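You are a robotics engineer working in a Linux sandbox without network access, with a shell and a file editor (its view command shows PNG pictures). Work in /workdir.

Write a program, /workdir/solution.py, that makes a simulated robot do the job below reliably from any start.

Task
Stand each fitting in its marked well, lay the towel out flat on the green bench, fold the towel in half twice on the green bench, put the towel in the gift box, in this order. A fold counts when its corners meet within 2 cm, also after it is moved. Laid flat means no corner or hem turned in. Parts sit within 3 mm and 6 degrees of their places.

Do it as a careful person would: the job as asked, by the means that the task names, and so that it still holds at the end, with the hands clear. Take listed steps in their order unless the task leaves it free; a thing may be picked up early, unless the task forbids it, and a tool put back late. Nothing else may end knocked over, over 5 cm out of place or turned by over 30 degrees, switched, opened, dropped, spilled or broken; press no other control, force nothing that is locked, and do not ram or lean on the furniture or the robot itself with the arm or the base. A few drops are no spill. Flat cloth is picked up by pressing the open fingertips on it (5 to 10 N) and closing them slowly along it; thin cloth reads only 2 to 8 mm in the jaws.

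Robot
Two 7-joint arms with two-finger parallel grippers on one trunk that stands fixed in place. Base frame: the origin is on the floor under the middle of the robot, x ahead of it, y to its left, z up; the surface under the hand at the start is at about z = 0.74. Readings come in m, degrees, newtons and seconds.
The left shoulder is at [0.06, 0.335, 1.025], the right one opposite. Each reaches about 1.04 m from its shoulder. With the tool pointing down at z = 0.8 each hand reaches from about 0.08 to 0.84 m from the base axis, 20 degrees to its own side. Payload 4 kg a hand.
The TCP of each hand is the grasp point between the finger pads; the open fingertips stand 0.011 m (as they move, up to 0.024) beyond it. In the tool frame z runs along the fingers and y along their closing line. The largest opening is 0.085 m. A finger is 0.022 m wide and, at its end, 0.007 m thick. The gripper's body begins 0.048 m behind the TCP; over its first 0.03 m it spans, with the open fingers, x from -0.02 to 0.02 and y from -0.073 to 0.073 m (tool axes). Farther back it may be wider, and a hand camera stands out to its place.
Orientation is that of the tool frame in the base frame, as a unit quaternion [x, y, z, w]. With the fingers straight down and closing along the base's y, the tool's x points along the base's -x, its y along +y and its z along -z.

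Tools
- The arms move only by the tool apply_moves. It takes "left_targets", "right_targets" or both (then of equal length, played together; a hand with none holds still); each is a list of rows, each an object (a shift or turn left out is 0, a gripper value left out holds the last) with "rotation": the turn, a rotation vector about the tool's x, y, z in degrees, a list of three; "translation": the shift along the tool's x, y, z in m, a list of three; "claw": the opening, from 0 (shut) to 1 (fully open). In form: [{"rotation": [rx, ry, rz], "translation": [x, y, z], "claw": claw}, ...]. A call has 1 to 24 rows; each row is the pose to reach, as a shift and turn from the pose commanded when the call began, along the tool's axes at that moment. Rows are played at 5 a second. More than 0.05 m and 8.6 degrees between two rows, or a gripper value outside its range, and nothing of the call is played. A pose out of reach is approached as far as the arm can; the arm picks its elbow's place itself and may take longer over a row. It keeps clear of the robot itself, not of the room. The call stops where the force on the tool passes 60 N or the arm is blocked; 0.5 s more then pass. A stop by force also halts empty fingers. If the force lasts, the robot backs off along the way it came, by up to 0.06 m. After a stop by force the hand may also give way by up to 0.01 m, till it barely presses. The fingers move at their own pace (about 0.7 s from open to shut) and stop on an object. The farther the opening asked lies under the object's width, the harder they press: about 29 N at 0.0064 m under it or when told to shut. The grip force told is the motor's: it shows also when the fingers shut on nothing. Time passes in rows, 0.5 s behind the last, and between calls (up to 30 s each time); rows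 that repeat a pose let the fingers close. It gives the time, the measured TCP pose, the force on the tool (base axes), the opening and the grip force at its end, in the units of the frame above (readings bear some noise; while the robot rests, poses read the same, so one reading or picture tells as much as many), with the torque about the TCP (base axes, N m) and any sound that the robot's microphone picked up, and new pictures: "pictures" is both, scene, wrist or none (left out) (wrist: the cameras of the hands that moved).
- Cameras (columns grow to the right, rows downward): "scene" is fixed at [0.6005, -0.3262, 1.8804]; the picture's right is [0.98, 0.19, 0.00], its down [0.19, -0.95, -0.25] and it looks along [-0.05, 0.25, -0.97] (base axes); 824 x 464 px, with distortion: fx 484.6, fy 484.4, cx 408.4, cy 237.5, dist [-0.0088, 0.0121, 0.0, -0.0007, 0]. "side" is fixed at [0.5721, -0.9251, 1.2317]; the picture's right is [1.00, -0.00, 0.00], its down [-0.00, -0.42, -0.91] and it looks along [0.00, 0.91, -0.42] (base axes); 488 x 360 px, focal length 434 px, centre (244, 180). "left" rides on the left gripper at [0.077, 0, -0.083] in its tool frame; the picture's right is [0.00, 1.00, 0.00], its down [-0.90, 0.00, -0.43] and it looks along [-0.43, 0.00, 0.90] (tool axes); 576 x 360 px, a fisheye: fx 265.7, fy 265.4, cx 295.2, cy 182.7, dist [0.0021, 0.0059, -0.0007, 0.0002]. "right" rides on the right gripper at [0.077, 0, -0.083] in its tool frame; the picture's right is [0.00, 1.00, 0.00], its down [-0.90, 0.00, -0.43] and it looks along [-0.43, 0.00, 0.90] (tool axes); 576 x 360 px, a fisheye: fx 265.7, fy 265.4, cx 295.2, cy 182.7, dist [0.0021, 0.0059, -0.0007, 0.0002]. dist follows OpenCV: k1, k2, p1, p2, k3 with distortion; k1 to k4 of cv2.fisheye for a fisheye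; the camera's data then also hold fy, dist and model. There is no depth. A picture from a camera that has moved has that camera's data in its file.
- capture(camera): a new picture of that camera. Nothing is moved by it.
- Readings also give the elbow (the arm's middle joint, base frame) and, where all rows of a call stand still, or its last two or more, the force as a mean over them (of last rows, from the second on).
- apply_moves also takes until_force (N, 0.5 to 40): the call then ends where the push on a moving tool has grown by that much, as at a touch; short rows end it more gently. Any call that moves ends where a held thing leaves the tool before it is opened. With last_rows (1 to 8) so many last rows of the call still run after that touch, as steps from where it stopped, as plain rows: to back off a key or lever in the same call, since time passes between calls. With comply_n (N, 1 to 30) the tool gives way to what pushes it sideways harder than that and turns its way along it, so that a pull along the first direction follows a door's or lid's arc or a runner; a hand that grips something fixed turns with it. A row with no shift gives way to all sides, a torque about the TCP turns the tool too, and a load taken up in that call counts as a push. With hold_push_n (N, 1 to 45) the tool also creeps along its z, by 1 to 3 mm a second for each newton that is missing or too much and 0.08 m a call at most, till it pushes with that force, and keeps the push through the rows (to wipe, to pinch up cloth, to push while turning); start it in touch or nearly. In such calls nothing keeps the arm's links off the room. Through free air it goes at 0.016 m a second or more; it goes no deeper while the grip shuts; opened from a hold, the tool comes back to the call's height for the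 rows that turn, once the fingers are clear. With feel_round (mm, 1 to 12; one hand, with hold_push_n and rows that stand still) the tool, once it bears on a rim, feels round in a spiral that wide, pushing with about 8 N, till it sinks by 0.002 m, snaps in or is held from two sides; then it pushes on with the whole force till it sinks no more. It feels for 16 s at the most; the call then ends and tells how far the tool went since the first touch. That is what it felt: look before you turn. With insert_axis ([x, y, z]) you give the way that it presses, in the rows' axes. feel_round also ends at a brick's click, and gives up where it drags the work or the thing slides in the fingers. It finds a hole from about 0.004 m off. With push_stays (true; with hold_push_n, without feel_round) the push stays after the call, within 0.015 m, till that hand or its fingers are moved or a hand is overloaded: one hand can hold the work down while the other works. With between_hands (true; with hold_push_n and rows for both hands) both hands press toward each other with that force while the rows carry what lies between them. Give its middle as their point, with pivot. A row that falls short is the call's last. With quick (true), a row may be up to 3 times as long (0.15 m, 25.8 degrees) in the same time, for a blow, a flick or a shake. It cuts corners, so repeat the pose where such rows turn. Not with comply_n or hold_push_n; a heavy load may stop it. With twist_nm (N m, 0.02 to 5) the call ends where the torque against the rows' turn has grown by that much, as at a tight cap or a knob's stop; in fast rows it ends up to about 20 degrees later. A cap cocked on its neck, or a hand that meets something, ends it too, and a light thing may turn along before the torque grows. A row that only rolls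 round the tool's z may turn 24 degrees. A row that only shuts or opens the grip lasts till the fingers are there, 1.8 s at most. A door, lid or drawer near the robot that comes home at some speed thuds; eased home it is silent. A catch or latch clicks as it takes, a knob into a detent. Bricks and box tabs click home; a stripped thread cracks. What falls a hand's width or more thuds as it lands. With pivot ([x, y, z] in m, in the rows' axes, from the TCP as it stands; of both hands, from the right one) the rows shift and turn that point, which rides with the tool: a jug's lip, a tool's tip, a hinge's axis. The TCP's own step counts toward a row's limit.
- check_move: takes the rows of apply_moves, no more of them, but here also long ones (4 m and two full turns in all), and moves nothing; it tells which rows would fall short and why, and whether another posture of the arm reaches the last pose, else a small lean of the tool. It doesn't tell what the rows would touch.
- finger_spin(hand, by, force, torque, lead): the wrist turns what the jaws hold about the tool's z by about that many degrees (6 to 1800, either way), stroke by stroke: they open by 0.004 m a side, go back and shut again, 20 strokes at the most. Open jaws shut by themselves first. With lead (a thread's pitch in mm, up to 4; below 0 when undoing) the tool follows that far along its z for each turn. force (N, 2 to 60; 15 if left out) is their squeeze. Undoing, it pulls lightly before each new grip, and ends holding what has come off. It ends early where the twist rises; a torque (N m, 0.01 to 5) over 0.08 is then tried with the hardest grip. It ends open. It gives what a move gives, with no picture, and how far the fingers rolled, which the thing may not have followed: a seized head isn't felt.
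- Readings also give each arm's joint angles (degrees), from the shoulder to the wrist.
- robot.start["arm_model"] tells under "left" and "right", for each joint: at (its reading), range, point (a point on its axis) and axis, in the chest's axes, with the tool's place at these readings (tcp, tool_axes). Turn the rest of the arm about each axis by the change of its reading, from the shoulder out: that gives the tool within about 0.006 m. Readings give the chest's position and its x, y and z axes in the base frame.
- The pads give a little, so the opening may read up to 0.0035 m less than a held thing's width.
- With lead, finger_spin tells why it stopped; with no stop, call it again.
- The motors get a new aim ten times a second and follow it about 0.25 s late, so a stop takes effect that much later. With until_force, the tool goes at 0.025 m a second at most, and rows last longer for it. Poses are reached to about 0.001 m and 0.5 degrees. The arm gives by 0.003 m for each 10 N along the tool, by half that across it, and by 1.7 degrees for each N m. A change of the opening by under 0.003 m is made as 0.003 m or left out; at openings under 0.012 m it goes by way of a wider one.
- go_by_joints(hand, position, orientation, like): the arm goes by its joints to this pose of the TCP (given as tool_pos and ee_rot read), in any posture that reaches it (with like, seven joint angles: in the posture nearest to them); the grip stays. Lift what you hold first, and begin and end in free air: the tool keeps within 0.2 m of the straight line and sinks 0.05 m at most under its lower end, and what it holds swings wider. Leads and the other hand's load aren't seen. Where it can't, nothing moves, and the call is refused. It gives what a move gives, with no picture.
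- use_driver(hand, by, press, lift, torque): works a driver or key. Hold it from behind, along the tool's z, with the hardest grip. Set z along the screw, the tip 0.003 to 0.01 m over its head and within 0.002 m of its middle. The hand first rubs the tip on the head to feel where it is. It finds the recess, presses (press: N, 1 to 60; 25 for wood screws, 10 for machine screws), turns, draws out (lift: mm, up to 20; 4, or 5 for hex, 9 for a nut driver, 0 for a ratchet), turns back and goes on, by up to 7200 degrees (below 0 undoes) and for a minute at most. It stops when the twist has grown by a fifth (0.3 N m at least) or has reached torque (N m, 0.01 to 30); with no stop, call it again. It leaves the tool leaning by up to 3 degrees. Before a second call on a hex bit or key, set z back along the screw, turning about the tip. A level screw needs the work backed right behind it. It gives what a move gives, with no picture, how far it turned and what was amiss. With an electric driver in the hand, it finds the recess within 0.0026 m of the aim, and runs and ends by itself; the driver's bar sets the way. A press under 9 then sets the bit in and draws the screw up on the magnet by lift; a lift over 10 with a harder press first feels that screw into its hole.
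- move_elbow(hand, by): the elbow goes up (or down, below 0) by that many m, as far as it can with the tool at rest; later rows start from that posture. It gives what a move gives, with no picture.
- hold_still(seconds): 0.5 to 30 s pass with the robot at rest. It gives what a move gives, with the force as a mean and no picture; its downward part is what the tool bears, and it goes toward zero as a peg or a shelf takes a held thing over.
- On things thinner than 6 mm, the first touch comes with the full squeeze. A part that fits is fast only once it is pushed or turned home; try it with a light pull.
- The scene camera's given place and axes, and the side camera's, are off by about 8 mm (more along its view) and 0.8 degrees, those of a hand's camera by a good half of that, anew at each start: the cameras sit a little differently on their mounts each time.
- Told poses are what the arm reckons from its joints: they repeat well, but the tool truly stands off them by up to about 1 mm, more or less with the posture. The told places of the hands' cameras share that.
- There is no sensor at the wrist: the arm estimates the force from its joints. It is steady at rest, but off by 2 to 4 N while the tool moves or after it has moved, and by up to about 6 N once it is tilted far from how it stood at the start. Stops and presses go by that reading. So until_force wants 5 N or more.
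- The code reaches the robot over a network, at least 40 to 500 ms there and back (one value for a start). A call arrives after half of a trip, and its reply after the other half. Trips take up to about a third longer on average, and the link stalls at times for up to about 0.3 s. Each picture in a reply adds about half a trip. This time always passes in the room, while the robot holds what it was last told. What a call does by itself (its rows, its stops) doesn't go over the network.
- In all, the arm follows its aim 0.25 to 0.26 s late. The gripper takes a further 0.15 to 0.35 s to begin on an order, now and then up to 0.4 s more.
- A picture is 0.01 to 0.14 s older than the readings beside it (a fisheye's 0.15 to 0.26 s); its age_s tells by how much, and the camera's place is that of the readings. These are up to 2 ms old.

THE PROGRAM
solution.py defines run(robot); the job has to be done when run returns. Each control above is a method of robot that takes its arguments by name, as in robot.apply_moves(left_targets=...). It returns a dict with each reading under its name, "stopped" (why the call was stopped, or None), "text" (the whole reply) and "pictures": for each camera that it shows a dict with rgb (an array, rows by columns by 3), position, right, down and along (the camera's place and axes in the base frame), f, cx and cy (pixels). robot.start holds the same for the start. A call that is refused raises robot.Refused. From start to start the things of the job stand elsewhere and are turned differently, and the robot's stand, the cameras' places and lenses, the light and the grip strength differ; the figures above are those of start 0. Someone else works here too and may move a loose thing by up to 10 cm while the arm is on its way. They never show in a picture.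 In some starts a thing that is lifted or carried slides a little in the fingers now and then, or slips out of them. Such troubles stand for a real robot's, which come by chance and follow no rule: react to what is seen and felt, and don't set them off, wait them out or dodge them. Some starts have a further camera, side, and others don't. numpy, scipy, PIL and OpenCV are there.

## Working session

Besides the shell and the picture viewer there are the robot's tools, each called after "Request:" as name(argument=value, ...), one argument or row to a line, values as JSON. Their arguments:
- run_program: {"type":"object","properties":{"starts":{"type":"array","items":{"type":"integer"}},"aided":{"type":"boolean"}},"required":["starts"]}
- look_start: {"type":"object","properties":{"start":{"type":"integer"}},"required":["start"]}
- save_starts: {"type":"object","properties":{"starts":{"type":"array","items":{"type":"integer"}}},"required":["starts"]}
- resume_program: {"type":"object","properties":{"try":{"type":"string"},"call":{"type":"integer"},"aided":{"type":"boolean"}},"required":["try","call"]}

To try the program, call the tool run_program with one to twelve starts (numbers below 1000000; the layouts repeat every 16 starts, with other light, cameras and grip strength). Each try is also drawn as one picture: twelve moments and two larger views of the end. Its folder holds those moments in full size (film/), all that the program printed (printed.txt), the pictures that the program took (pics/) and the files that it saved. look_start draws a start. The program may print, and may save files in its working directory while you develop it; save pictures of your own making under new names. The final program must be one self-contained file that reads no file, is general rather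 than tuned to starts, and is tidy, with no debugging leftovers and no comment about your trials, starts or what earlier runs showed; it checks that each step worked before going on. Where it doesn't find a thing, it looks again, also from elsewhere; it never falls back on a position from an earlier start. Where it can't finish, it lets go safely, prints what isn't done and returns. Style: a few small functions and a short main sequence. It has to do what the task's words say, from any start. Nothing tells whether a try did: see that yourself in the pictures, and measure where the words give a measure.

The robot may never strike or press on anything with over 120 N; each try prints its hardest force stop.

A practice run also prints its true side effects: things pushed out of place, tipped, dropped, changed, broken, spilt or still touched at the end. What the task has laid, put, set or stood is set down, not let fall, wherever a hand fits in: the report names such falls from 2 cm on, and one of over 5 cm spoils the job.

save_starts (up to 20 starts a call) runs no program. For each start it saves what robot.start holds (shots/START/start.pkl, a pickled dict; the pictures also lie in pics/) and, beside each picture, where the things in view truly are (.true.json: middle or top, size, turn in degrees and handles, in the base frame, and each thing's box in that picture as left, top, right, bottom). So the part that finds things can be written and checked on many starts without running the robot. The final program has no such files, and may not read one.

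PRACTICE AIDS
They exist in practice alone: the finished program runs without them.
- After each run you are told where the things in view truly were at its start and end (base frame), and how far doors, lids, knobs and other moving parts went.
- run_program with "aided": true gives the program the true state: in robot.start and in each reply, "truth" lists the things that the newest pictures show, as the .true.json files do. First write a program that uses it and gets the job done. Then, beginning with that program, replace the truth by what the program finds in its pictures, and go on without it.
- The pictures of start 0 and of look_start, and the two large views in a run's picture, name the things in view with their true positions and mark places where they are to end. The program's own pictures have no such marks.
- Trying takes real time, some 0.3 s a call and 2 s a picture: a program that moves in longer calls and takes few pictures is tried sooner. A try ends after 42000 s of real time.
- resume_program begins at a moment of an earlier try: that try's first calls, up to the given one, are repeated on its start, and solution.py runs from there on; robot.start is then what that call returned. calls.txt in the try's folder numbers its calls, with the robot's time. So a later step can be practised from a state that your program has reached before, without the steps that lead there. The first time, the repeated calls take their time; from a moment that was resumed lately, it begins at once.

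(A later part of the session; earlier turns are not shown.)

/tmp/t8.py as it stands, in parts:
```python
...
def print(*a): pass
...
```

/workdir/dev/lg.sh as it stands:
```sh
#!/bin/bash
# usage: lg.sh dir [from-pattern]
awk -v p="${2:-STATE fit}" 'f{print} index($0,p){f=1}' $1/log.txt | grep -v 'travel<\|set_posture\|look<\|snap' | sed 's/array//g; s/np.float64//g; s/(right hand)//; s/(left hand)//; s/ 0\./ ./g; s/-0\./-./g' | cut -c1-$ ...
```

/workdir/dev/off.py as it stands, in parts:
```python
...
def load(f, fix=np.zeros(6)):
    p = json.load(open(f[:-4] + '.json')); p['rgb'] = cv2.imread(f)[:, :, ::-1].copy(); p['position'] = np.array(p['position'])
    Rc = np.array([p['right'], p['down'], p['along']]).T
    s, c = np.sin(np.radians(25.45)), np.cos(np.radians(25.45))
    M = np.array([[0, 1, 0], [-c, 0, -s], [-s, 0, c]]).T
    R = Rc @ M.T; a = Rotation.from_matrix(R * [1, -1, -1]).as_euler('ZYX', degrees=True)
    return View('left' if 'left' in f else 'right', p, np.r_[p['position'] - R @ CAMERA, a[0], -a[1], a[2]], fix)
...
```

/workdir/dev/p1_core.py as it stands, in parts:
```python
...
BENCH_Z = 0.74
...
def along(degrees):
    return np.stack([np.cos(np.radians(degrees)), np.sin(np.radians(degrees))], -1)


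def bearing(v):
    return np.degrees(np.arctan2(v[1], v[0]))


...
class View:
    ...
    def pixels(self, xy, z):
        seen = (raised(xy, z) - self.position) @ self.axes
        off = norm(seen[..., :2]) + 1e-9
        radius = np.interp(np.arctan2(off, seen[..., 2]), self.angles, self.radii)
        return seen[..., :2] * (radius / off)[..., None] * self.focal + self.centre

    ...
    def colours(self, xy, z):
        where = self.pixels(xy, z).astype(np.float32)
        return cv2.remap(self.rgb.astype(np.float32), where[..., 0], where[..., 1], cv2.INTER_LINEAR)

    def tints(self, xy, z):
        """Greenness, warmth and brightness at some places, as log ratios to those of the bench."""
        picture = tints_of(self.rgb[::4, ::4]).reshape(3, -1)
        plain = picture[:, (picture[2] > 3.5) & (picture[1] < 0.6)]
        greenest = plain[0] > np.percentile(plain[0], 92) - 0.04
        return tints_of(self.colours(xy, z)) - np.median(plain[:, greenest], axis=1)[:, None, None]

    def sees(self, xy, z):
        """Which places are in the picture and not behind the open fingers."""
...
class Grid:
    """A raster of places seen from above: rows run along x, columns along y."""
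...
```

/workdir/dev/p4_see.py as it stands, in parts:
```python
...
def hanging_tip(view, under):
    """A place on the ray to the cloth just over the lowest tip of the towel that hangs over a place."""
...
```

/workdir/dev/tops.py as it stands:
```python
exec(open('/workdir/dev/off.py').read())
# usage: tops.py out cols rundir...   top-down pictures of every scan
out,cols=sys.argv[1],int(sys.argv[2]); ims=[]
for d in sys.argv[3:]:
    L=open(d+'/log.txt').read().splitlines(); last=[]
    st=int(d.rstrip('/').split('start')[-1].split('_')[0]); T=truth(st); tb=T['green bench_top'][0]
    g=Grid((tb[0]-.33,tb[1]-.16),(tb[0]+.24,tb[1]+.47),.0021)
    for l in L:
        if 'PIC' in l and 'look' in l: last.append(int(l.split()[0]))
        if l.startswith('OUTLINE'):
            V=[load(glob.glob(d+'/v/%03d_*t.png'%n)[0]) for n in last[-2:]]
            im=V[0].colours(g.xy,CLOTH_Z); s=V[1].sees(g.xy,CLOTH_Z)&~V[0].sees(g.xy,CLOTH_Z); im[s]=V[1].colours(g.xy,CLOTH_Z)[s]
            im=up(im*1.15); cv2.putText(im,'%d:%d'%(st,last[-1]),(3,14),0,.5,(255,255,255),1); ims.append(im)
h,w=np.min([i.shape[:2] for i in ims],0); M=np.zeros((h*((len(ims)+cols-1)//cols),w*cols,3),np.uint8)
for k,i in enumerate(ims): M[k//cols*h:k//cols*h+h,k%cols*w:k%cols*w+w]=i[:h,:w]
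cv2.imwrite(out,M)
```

View /tmp/a.png

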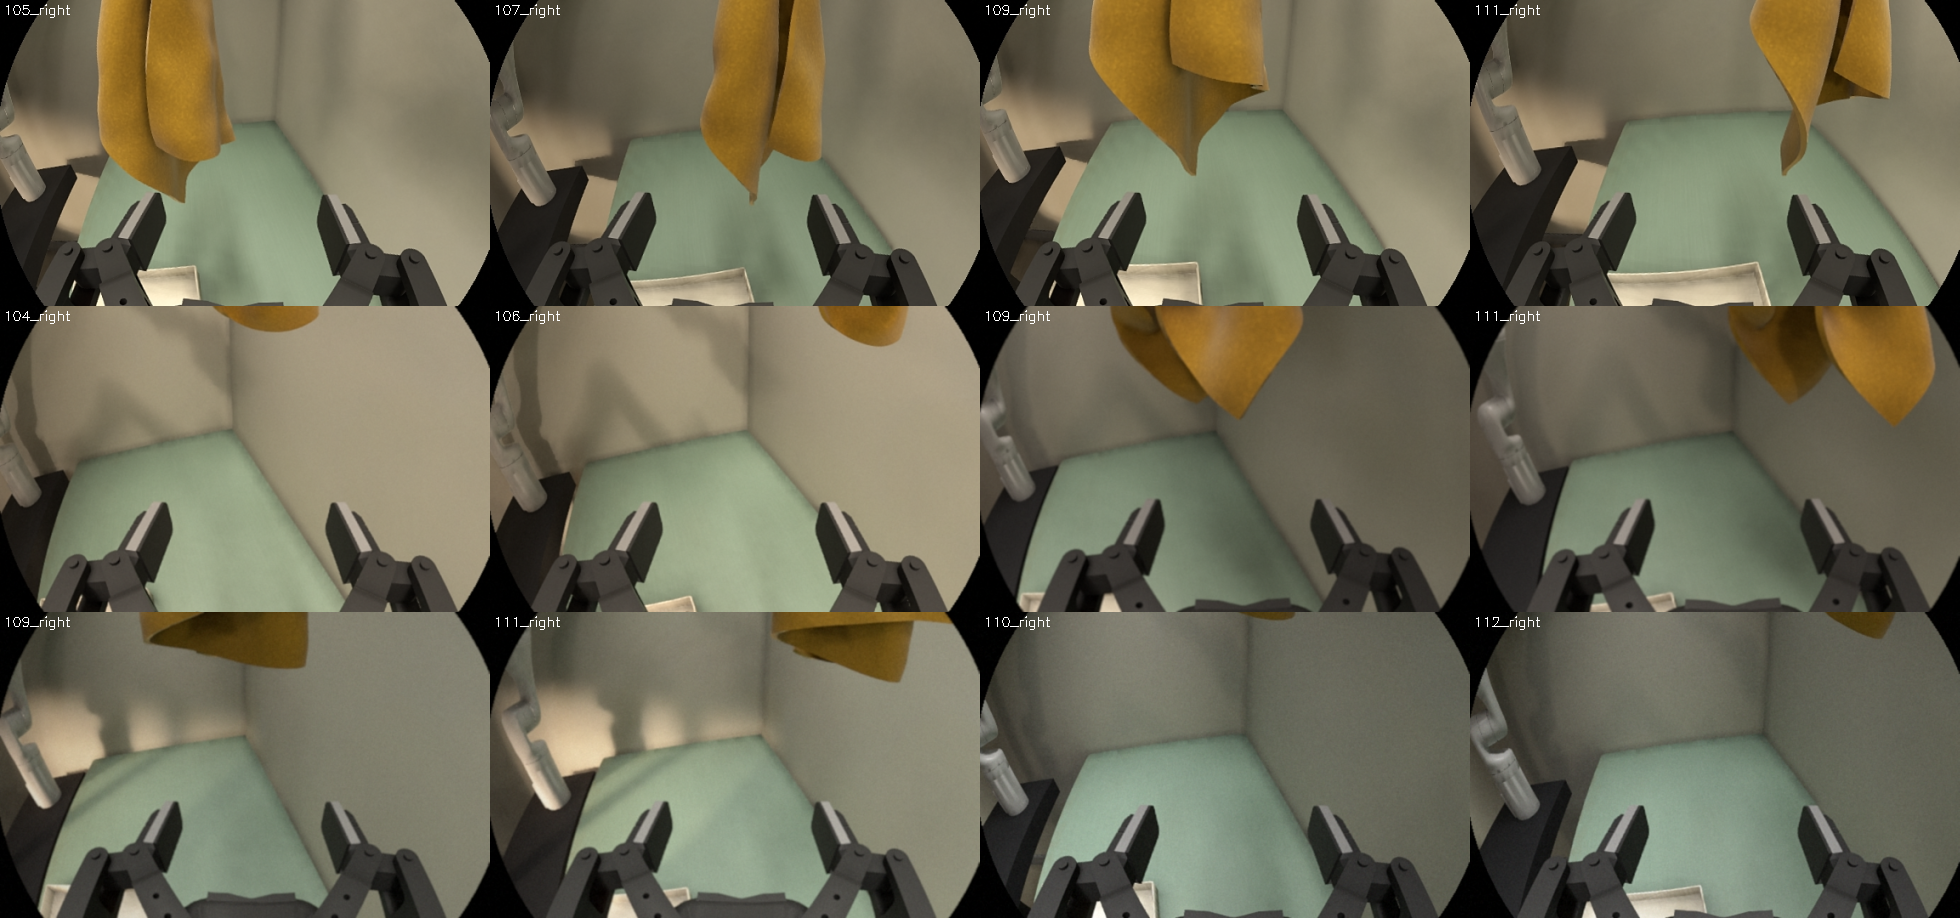

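```bash
cd /workdir/runs; for s in 6 12; do ../dev/lg.sh 007_start$s 'STATE flat' 130 | awk '/^      T/{if(p)print; p=0; next} /carry|lift<release|OUTLINE|STATE/{print; p=1} /pinch<(fold|box)/{l=$0} /lift<pinch/{print}' ; done | cut -c1-130 | head -70; cd ../dev; python3 tops.py /tmp/a.png 8 ../runs/007_start{6,12,13,9}
```

```text
227 439s(5) lift<pinch L .5130 .3470 .7713 h-90 t-0 r0 w3.9 F2,-2,-2  
232 453s(18) lift<pinch R .5195 .0028 .7712 h90 t-0 r-0 w3.9 F-0,0,0  
233 456s(39) carry<lay L .5133 .3469 .9331 h-90 t-0 r0 w3.9 F-0,0,-2 R .5202 .0027 .9340 h90 t0 r0 w3.9 F-1,-1,-1  
      T [[.511 .373 .788] [.496 .371 .787] [.506 -.024 .788] [.516 -.018 .79]] .14 .925
234 458s(26) carry<lay L .6663 .3481 .9321 h-91 t0 r-0 w3.9 F-1,0,-2 R .6633 .0015 .9320 h89 t5 r-9 w3.9 F-0,-1,-0  
      T [[.672 .374 .787] [.658 .373 .786] [.661 -.022 .786] [.672 -.016 .79]] .14 .924
237 463s(42) carry<lay L .4470 .3485 .7768 h-91 t0 r0 w3.9 F1,0,1 R .4459 .0039 .7760 h89 t0 r-0 w4.4 F2,-1,4  
      T [[.566 .376 .745] [.555 .373 .743] [.556 -.021 .743] [.565 -.021 .746]] .49 .769
241 467s(7) lift<release L .4461 .3488 .8653 h-91 t0 r0 w29.9 F-0,-1,-1 R .4458 .0034 .8645 h89 t0 r-0 w30.4 F-1,-0,-1  
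OUTLINE area .509 c [0.51  .178] ang 0 size [0.138  .3931] [([0.438, -.026], 81, 1), ([0.577, -.017], 91, 1), ([0.574, .375], 92, 
STATE fold1 248
      T [[.584 .345 .743] [.571 .35 .743] [.565 -.005 .743] [.574 -.005 .746]] .46 .772
253 491s(9) lift<pinch L .5137 .1774 .7732 h-0 t-0 r-0 w8.7 F-1,-2,-1  
254 494s(21) carry<lay L .5130 .1779 .9935 h-0 t0 r0 w8.7 F-2,0,-4  
      T [[.602 .192 .809] [.567 .179 .783] [.557 .175 .78] [.564 .174 .786]] .09 .988
255 499s(31) carry<lay L .6828 .0672 .9926 h-90 t4 r9 w8.0 F-1,-0,-2  
      T [[.712 -.023 .808] [.687 .004 .783] [.682 .009 .78] [.682 .001 .787]] .09 .985
258 504s(42) carry<lay L .4076 .0668 .7795 h-90 t0 r0 w8.0 F2,-0,6  
      T [[.569 -.023 .744] [.587 .006 .748] [.583 .012 .743] [.568 .003 .743]] .27 .78
262 508s(13) lift<release L .4068 .0676 .8659 h-90 t-0 r0 w34.7 F0,0,-1  
OUTLINE area .276 c [0.4944 .0605] ang 86 size [0.1425 .2058] [([0.385, -.008], 83, 1), ([0.572, -.019], 109, 0), ([0.608, .114], 
STATE fold2 268
      T [[.574 -.024 .744] [.592 .006 .748] [.588 .012 .743] [.574 .002 .743]] .28 .778
274 531s(16) lift<pinch R .4093 .0669 .7796 h87 t0 r0 w9.2 F0,1,1  
275 534s(42) carry<lay R .4087 .0670 .9968 h87 t-0 r0 w8.7 F-1,-2,-1  
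      T [[.415 -.02 .82] [.417 .029 .784] [.413 .021 .784] [.408 .018 .784]] .08 .994
276 538s(45) carry<lay R .6636 -.1574 .9988 h90 t0 r-0 w8.7 F-1,0,-1  
      T [[.67 -.244 .822] [.672 -.196 .786] [.669 -.203 .786] [.664 -.207 .786]] .09 .997
279 543s(57) carry<lay R .4141 -.1582 .7844 h90 t0 r-1 w8.7 F4,-3,6  
      T [[.563 -.246 .747] [.598 -.205 .754] [.594 -.211 .752] [.58 -.223 .751]] .26 .784
283 548s(18) lift<release R .4148 -.1582 .8733 h90 t0 r-0 w29.7 F-1,-1,-0  
OUTLINE area .299 c [ .4959 -.1599] ang 86 size [0.1503 .2143] []
324 585s(10) lift<pinch L .4783 .3471 .7730 h-91 t0 r0 w4.6 F-1,0,-0  
329 599s(20) lift<pinch R .4750 .0067 .7711 h89 t-0 r0 w4.6 F0,-0,-0  
330 603s(40) carry<lay L .4795 .3468 .9326 h-91 t0 r0 w4.6 F1,-0,-1 R .4753 .0070 .9325 h89 t-0 r0 w4.6 F-0,-2,-0  
      T [[.49 .376 .787] [.482 .374 .792] [.474 -.018 .786] [.483 -.018 .788]] .14 .923
331 605s(26) carry<lay L .6293 .3471 .9322 h-90 t0 r0 w4.6 F-1,-2,-1 R .6300 .0058 .9330 h90 t-0 r-0 w4.6 F-1,0,-1  
      T [[.642 .375 .787] [.635 .373 .791] [.626 -.019 .786] [.636 -.019 .788]] .14 .923
334 610s(48) carry<lay L .4100 .3463 .7773 h-90 t-0 r-0 w4.6 F2,-1,3 R .4103 .0056 .7758 h90 t-0 r-0 w4.6 F1,-0,2  
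      T [[.529 .375 .756] [.515 .377 .748] [.521 -.018 .743] [.532 -.019 .75]] .5 .769
338 613s(7) lift<release L .4095 .3465 .8667 h-90 t-0 r0 w30.4 F0,-1,-0 R .4103 .0052 .8658 h90 t-0 r-0 w30.4 F0,-1,-0  
OUTLINE area .507 c [0.4744 .1787] ang 1 size [0.1385 .3922] [([0.405, -.021], 85, 1), ([0.543, -.017], 88, 1), ([0.534, .379], 87
STATE fold1 345
      T [[.545 .352 .751] [.531 .355 .746] [.53 -.003 .743] [.541 -.004 .751]] .46 .774
350 636s(22) lift<pinch L .4788 .1797 .7738 h1 t0 r0 w8.4 F0,-1,2  
351 639s(40) carry<lay L .4795 .1813 .9932 h1 t-0 r-0 w8.4 F0,-1,-1  
      T [[.566 .208 .808] [.529 .189 .782] [.523 .169 .78] [.536 .163 .785]] .1 .988
352 643s(58) carry<lay L .6495 .0656 .9937 h-90 t0 r0 w8.0 F2,-1,-0  
      T [[.683 -.02 .808] [.656 .009 .782] [.635 .014 .78] [.627 .001 .787]] .09 .986
355 648s(71) carry<lay L .3727 .0647 .7785 h-90 t0 r1 w8.0 F3,2,7  
      T [[.533 -.031 .744] [.555 .005 .75] [.548 .011 .743] [.529 -.002 .745]] .27 .782
359 652s(9) lift<release L .3717 .0649 .8651 h-90 t0 r0 w35.0 F0,-1,-0  
OUTLINE area .278 c [0.4635 .0524] ang 85 size [0.1445 .2044] [([0.354, -.014], 84, 1), ([0.541, -.028], 115, 0), ([0.577, .109], 
STATE fold2 365
      T [[.529 -.03 .744] [.55 .005 .75] [.543 .011 .743] [.525 -.001 .745]] .26 .779
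371 674s(13) lift<pinch R .3804 .0607 .7791 h85 t0 r0 w10.6 F1,-0,2  
372 678s(30) carry<lay R .3801 .0616 .9969 h85 t-0 r0 w10.3 F1,0,-0  
      T [[.383 -.018 .821] [.399 .054 .793] [.374 .005 .788] [.364 .002 .786]] .08 .997
373 681s(33) carry<lay R .5616 -.1576 .9986 h90 t-0 r-0 w10.3 F-1,-1,-1  
      T [[.574 -.236 .821] [.582 -.162 .793] [.57 -.213 .789] [.561 -.216 .786]] .08 .998
376 686s(49) carry<lay R .3174 -.1543 .7850 h90 t-6 r8 w10.6 F3,-0,6  
      T [[.467 -.241 .754] [.495 -.172 .759] [.492 -.217 .75] [.478 -.228 .748]] .26 .788
380 689s(7) lift<release R .3163 -.1544 .8731 h90 t-5 r8 w30.4 F0,-0,-1  
OUTLINE area .297 c [ .3906 -.154 ] ang 85 size [0.1622 .203 ] []
```

View /tmp/a.png

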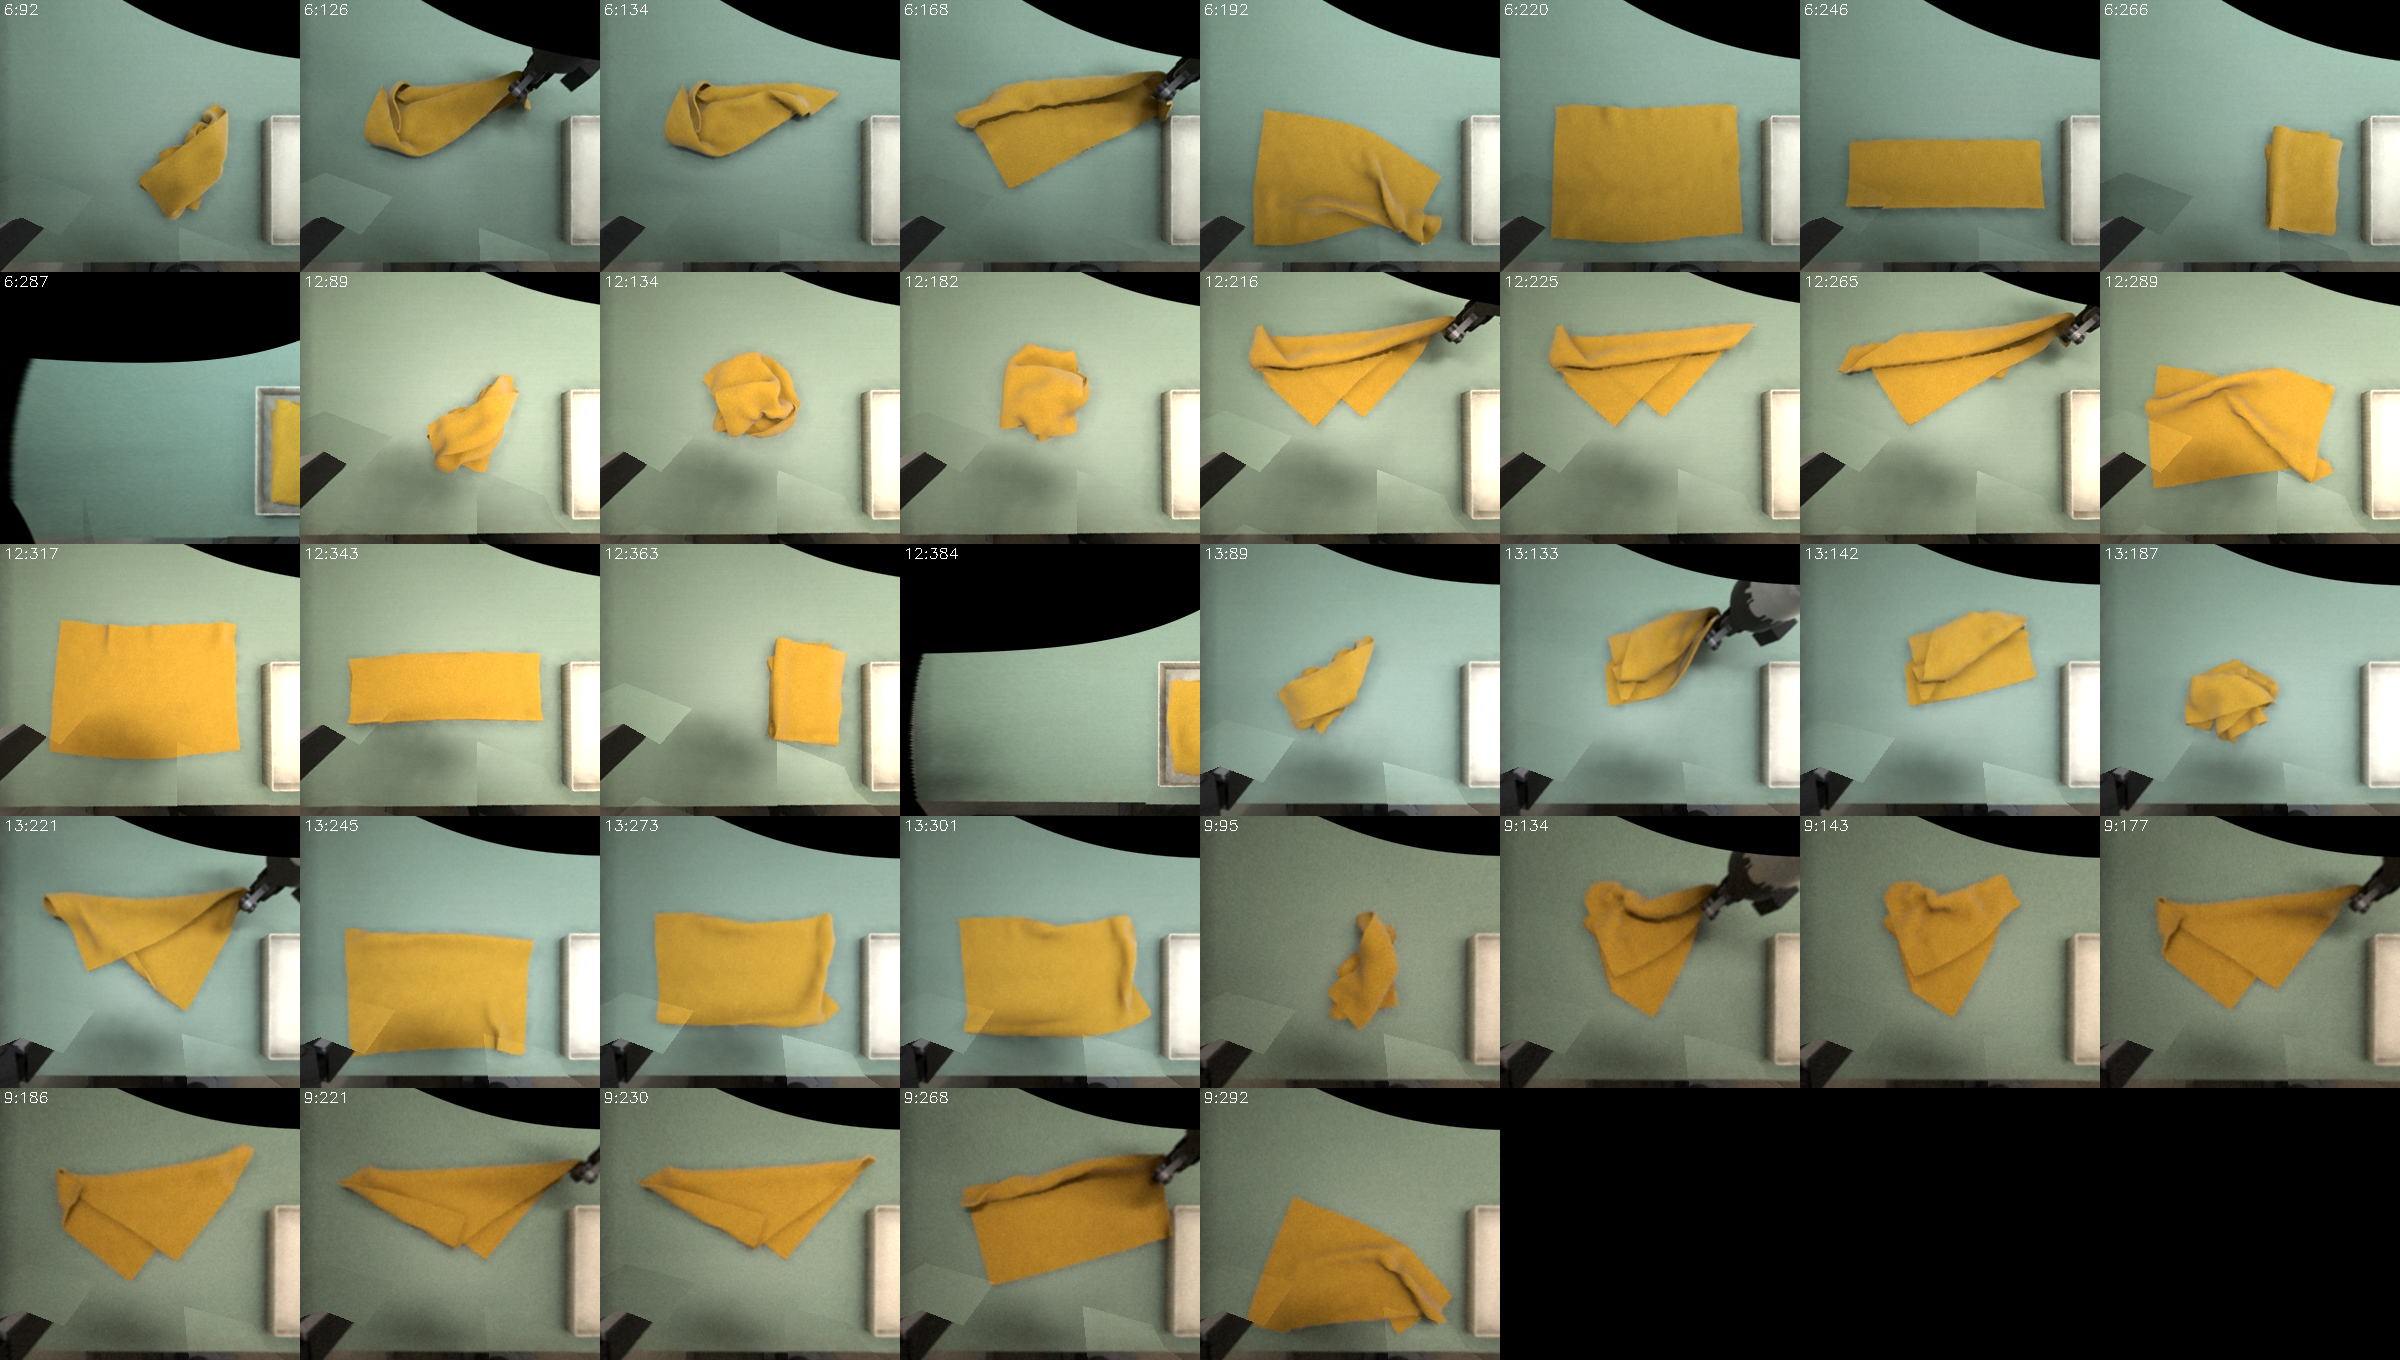

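```bash
cd /workdir/runs; for s in 3 13 6; do echo == $s; ../dev/lg.sh 007_start$s 'STATE fit' 150 | awk '/^      T/{if(p)print; p=0; next} /carry<lay|lift<unpinch|OUTLINE/{print substr($0,1,(index($0,"OUTLINE")?70:150)); p=1}' | tail -$([ $s = 6 ] && echo 38 || echo 28) | head -$([ $s = 6 ] && echo 12 || echo 28); done; ls 007_start3/v 007_start13/v | grep -c side; ls 007_start{1,3,13}/v/*_side.png | tail -30 | tr '\n' ' '
```

```text
== 3
      T [[.324 .072 .743] [.521 .034 .743] [.585 .415 .743] [.328 .421 .743]] .87 .766
206 429s(9) lift<unpinch R .3442 .0667 .8230 h-0 t-0 r0 w46.2 F1,2,-2  
      T [[.322 .038 .743] [.523 .034 .743] [.585 .415 .743] [.328 .421 .743]] .9 .763
OUTLINE area .899 c [0.4604 .2245] ang -2 size [0.2567 .3791] [([0.325
      T [[.322 .038 .743] [.523 .034 .743] [.586 .415 .742] [.328 .421 .743]] .9 .763
222 472s(28) carry<lay L .5774 .3593 1.0633 h8 t-0 r-0 w4.1 F1,1,2 R .5485 .0740 1.0623 h-17 t5 r8 w5.9 F-2,0,-2  
      T [[.542 .01 .853] [.549 .062 1.006] [.593 .371 1.024] [.58 .388 .82]] .26 1.054
223 476s(29) carry<lay L .2948 .3685 1.0624 h13 t0 r0 w4.1 F3,-1,1 R .2953 .0864 1.0623 h-12 t0 r0 w4.8 F-0,-2,0  
      T [[.283 .018 .855] [.29 .067 1.007] [.309 .382 1.023] [.284 .399 .817]] .26 1.053
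226 482s(45) carry<lay L .5943 .3699 .7745 h14 t0 r0 w4.1 F1,-1,3 R .5941 .0836 .7746 h-12 t-0 r0 w4.8 F-2,1,3  
      T [[.461 .072 .743] [.582 .054 .743] [.606 .388 .743] [.41 .399 .743]] .72 .773
231 489s(15) lift<unpinch L .5940 .3887 .8239 h14 t-0 r0 w46.2 F1,0,1  
      T [[.461 .072 .743] [.582 .054 .743] [.605 .421 .743] [.41 .4 .743]] .75 .773
234 495s(8) lift<unpinch R .5937 .0637 .8243 h-13 t-0 r0 w45.9 F1,0,-1  
      T [[.463 .07 .743] [.579 .033 .743] [.605 .421 .743] [.41 .4 .743]] .78 .772
OUTLINE area .767 c [0.4955 .224 ] ang 0 size [0.2282 .3699] [([0.413,
      T [[.462 .07 .743] [.579 .033 .743] [.607 .421 .742] [.41 .4 .743]] .78 .772
250 536s(38) carry<lay L .6009 .3646 1.0624 h10 t0 r0 w4.1 F-1,-1,2 R .5907 .0861 1.0612 h-3 t8 r7 w7.8 F-2,0,-2  
      T [[.602 .017 .869] [.582 .087 1.015] [.615 .375 1.023] [.619 .385 .823]] .25 1.053
251 540s(34) carry<lay L .2951 .3651 1.0647 h12 t-0 r-0 w4.1 F2,2,2 R .2950 .0892 1.0636 h-3 t0 r0 w7.8 F-1,-2,-1  
      T [[.282 .015 .873] [.281 .086 1.019] [.309 .376 1.025] [.303 .391 .824]] .25 1.056
254 546s(63) carry<lay L .5955 .3646 .7747 h11 t0 r-0 w4.1 F0,0,2 R .5947 .0906 .7745 h-2 t-0 r0 w7.8 F-1,-0,1  
      T [[.443 .048 .743] [.579 .075 .742] [.608 .381 .743] [.41 .387 .743]] .72 .775
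259 553s(22) lift<unpinch L .5949 .3842 .8247 h11 t-0 r-0 w46.2 F2,-1,0  
      T [[.443 .048 .743] [.579 .075 .742] [.606 .416 .743] [.41 .387 .743]] .76 .775
262 559s(14) lift<unpinch R .5941 .0700 .8254 h-2 t-0 r-0 w45.9 F-2,1,-5  
      T [[.443 .048 .743] [.579 .044 .743] [.606 .416 .743] [.41 .387 .743]] .8 .772
OUTLINE area .780 c [0.4876 .2246] ang -1 size [0.2361 .3662] [([0.412
== 13
      T [[.319 .373 .743] [.574 .444 .751] [.547 .053 .743] [.335 .072 .767]] .81 .784
236 448s(9) lift<unpinch L .3475 .3872 .8254 h3 t-10 r-1 w46.4 F0,0,-1  
      T [[.316 .429 .743] [.587 .441 .751] [.543 .053 .743] [.335 .072 .768]] .85 .784
OUTLINE area .865 c [0.454  .2495] ang -3 size [0.2427 .3783] [([0.32,
      T [[.316 .429 .743] [.59 .441 .746] [.543 .055 .743] [.325 .061 .743]] .88 .761
256 495s(37) carry<lay L .5610 .3920 1.0625 h-17 t-0 r0 w6.8 F-0,-0,-2 R .5487 .0999 1.0630 h-5 t7 r7 w8.0 F2,-0,-1  
      T [[.573 .427 .832] [.576 .406 1.025] [.55 .102 1.036] [.538 .051 .861]] .27 1.06
257 499s(38) carry<lay L .2947 .3711 1.0635 h-15 t0 r0 w6.8 F1,0,-1 R .2946 .0832 1.0621 h-3 t-0 r1 w8.0 F1,-1,-1  
      T [[.292 .412 .831] [.309 .385 1.026] [.292 .083 1.035] [.272 .03 .862]] .27 1.057
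260 505s(53) carry<lay L .5948 .3704 .7736 h-15 t-0 r0 w6.8 F0,0,-1 R .5956 .0815 .7761 h-3 t0 r-0 w8.0 F1,0,1  
      T [[.424 .412 .743] [.61 .386 .743] [.594 .081 .749] [.418 .031 .743]] .72 .772
265 511s(9) lift<unpinch L .5942 .3901 .8214 h-15 t0 r-0 w45.6 F-0,0,-3  
      T [[.424 .412 .743] [.617 .423 .75] [.594 .081 .748] [.418 .031 .743]] .74 .772
268 516s(10) lift<unpinch R .5956 .0618 .8247 h-3 t0 r0 w46.4 F2,-2,0  
      T [[.424 .412 .743] [.617 .423 .75] [.591 .07 .743] [.419 .03 .743]] .77 .77
OUTLINE area .770 c [0.4966 .2344] ang -0 size [0.2245 .3671] [([0.418
      T [[.424 .412 .743] [.619 .423 .746] [.591 .07 .743] [.419 .03 .743]] .77 .77
284 555s(52) carry<lay L .6035 .3681 1.0634 h1 t-0 r-0 w4.4 F0,-1,-1 R .5827 .0963 1.0617 h16 t18 r8 w11.2 F2,1,-0  
      T [[.636 .399 .822] [.621 .376 1.022] [.59 .102 1.036] [.562 .026 .85]] .23 1.054
285 559s(32) carry<lay L .2950 .3597 1.0618 h4 t0 r-0 w4.4 F1,0,-2 R .2952 .0939 1.0622 h19 t0 r0 w11.2 F1,0,0  
      T [[.306 .392 .816] [.312 .368 1.021] [.295 .094 1.035] [.285 .019 .857]] .23 1.052
288 565s(32) carry<lay L .5943 .3614 .7750 h5 t-0 r0 w4.4 F-1,0,-0 R .5942 .0950 .7747 h20 t0 r0 w11.2 F1,-2,1  
      T [[.389 .393 .743] [.608 .379 .743] [.594 .096 .748] [.404 .006 .743]] .76 .77
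293 576s(19) lift<unpinch L .5945 .3816 .8279 h5 t-0 r-0 w45.6 F-0,0,-0  
      T [[.389 .392 .743] [.609 .415 .748] [.594 .096 .748] [.404 .006 .743]] .81 .771
296 581s(10) lift<unpinch R .5948 .0751 .8239 h20 t0 r-0 w46.7 F1,-1,-1  
      T [[.389 .392 .743] [.609 .415 .748] [.604 .086 .743] [.405 .006 .743]] .83 .767
OUTLINE area .818 c [0.4846 .2229] ang 0 size [0.2439 .3616] [([0.404,
== 6
      T [[.64 .343 .744] [.364 .365 .747] [.406 -.015 .743] [.502 -.02 .743]] .74 .798
OUTLINE area .741 c [0.4991 .1837] ang -0 size [0.2429 .3576] [([0.355
      T [[.641 .343 .742] [.364 .365 .747] [.418 -.019 .746] [.504 -.02 .743]] .75 .791
203 396s(48) carry<lay L .6177 .2907 1.0629 h-6 t0 r0 w3.9 F-1,-1,-3 R .5198 .0345 1.0625 h-33 t-0 r-0 w3.9 F-0,-1,-2  
      T [[.635 .298 1.023] [.626 .34 .824] [.527 -.025 .823] [.537 .021 1.021]] .26 1.053
204 399s(49) carry<lay L .3317 .3136 1.0634 h16 t-0 r0 w3.9 F-1,0,-1 R .3319 .0383 1.0637 h-11 t0 r-0 w3.9 F1,-1,-0  
      T [[.346 .327 1.024] [.298 .359 .822] [.33 -.014 .818] [.354 .036 1.022]] .25 1.054
207 405s(75) carry<lay L .6309 .3134 .7754 h15 t-0 r-0 w3.9 F-1,-2,-1 R .6307 .0391 .7750 h-11 t0 r0 w3.9 F-1,-0,2  
      T [[.643 .332 .743] [.378 .372 .746] [.388 -.025 .743] [.637 .037 .743]] .9 .766
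212 411s(11) lift<unpinch L .6313 .3327 .8217 h15 t0 r-0 w46.0 F-1,-0,-3  
      T [[.646 .363 .744] [.378 .371 .745] [.388 -.025 .743] [.637 .037 .742]] .93 .765
215 416s(6) lift<unpinch R .6302 .0190 .8225 h-11 t0 r-0 w46.0 F-0,-1,-0  
46
007_start1/v/266_side.png 007_start1/v/271_side.png 007_start1/v/274_side.png 007_start1/v/290_side.png 007_start1/v/293_side.png 007_start1/v/319_side.png 007_start1/v/322_side.png 007_start13/v/118_side.png 007_start13/v/123_side.png 007_start13/v/126_side.png 007_start13/v/176_side.png 007_start13/v/206_side.png 007_start13/v/211_side.png 007_start13/v/214_side.png 007_start13/v/230_side.png 007_start13/v/233_side.png 007_start13/v/259_side.png 007_start13/v/262_side.png 007_start13/v/287_side.png 007_start13/v/290_side.png 007_start3/v/129_side.png 007_start3/v/159_side.png 007_start3/v/164_side.png 007_start3/v/167_side.png 007_start3/v/197_side.png 007_start3/v/200_side.png 007_start3/v/225_side.png 007_start3/v/228_side.png 007_start3/v/253_side.png 007_start3/v/256_side.png 
```

```bash
cd /workdir/dev; cat > /tmp/t10.py <<'E'
exec(open('/workdir/dev/off.py').read())
d='/workdir/runs/007_start7'; S=pickle.load(open(d+'/fit.pkl','rb')); ims=[]
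for n in (105,107,109,111):
    v=load(d+'/v/%03d_right.png'%n,S['fix']['right']); under=np.array([.66,.035])
    g=Grid((-0.15, BENCH_Z + 0.05), (0.15, 1.3), 0.0015)
    xy, z = under + g.xy[..., :1] * along(bearing(under - v.position[:2]) + 90), g.xy[..., 1]
    w=v.tints(xy,z)[1]; print(n,hanging_tip(v,under), v.pixels(np.array([.631,.049]),.924), np.percentile(w[w>.5],[5,50,95]))
    ims.append(np.hstack([v.colours(xy,z).transpose(1,0,2)[::-1],np.dstack([np.clip(w*128,0,255),v.sees(xy,z)*(w>.9)*255,w*0]).transpose(1,0,2)[::-1]]))
cv2.imwrite('/tmp/b.png',np.hstack(ims)[...,::-1].astype(np.uint8))
E
python3 /tmp/t10.py
```

```text
105 [0.6261 0.0333 1.0045] [216.4902 238.5002] [0.5925 1.1772 1.2997]
107 [0.6126 0.0593 0.9835] [308.8206 240.5774] [0.6466 1.1217 1.269 ]
109 [0.6217 0.0397 0.9925] [250.8216 205.7335] [0.5816 1.1926 1.2968]
111 [0.6312 0.059  1.015 ] [369.4753 205.8762] [0.5938 1.1567 1.3559]
```

View /tmp/b.png

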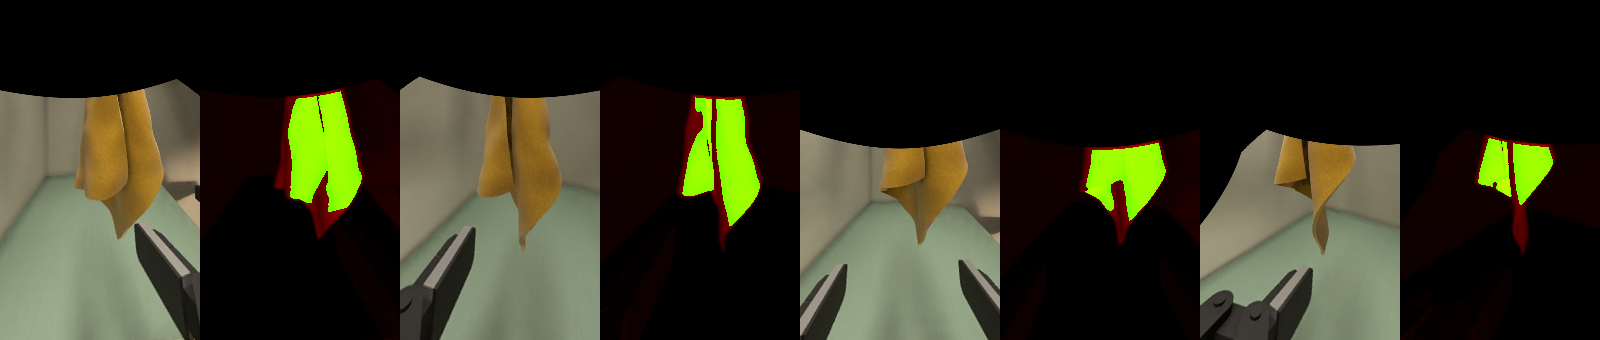

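```bash
cd /workdir/runs; python3 - <<'E'
import cv2,numpy as np
fs=['3/v/197','3/v/200','3/v/225','3/v/228','13/v/230','13/v/233','13/v/259','13/v/262','1/v/290','1/v/293','1/v/319','1/v/322']
ims=[cv2.resize(cv2.imread('007_start%s_side.png'%f)[60:260,110:370],None,fx=1.8,fy=1.8,interpolation=cv2.INTER_CUBIC) for f in fs]
cv2.imwrite('/tmp/a.png',np.vstack([np.hstack(ims[i:i+4]) for i in (0,4,8)]))
E
```

```text
(no output)
```

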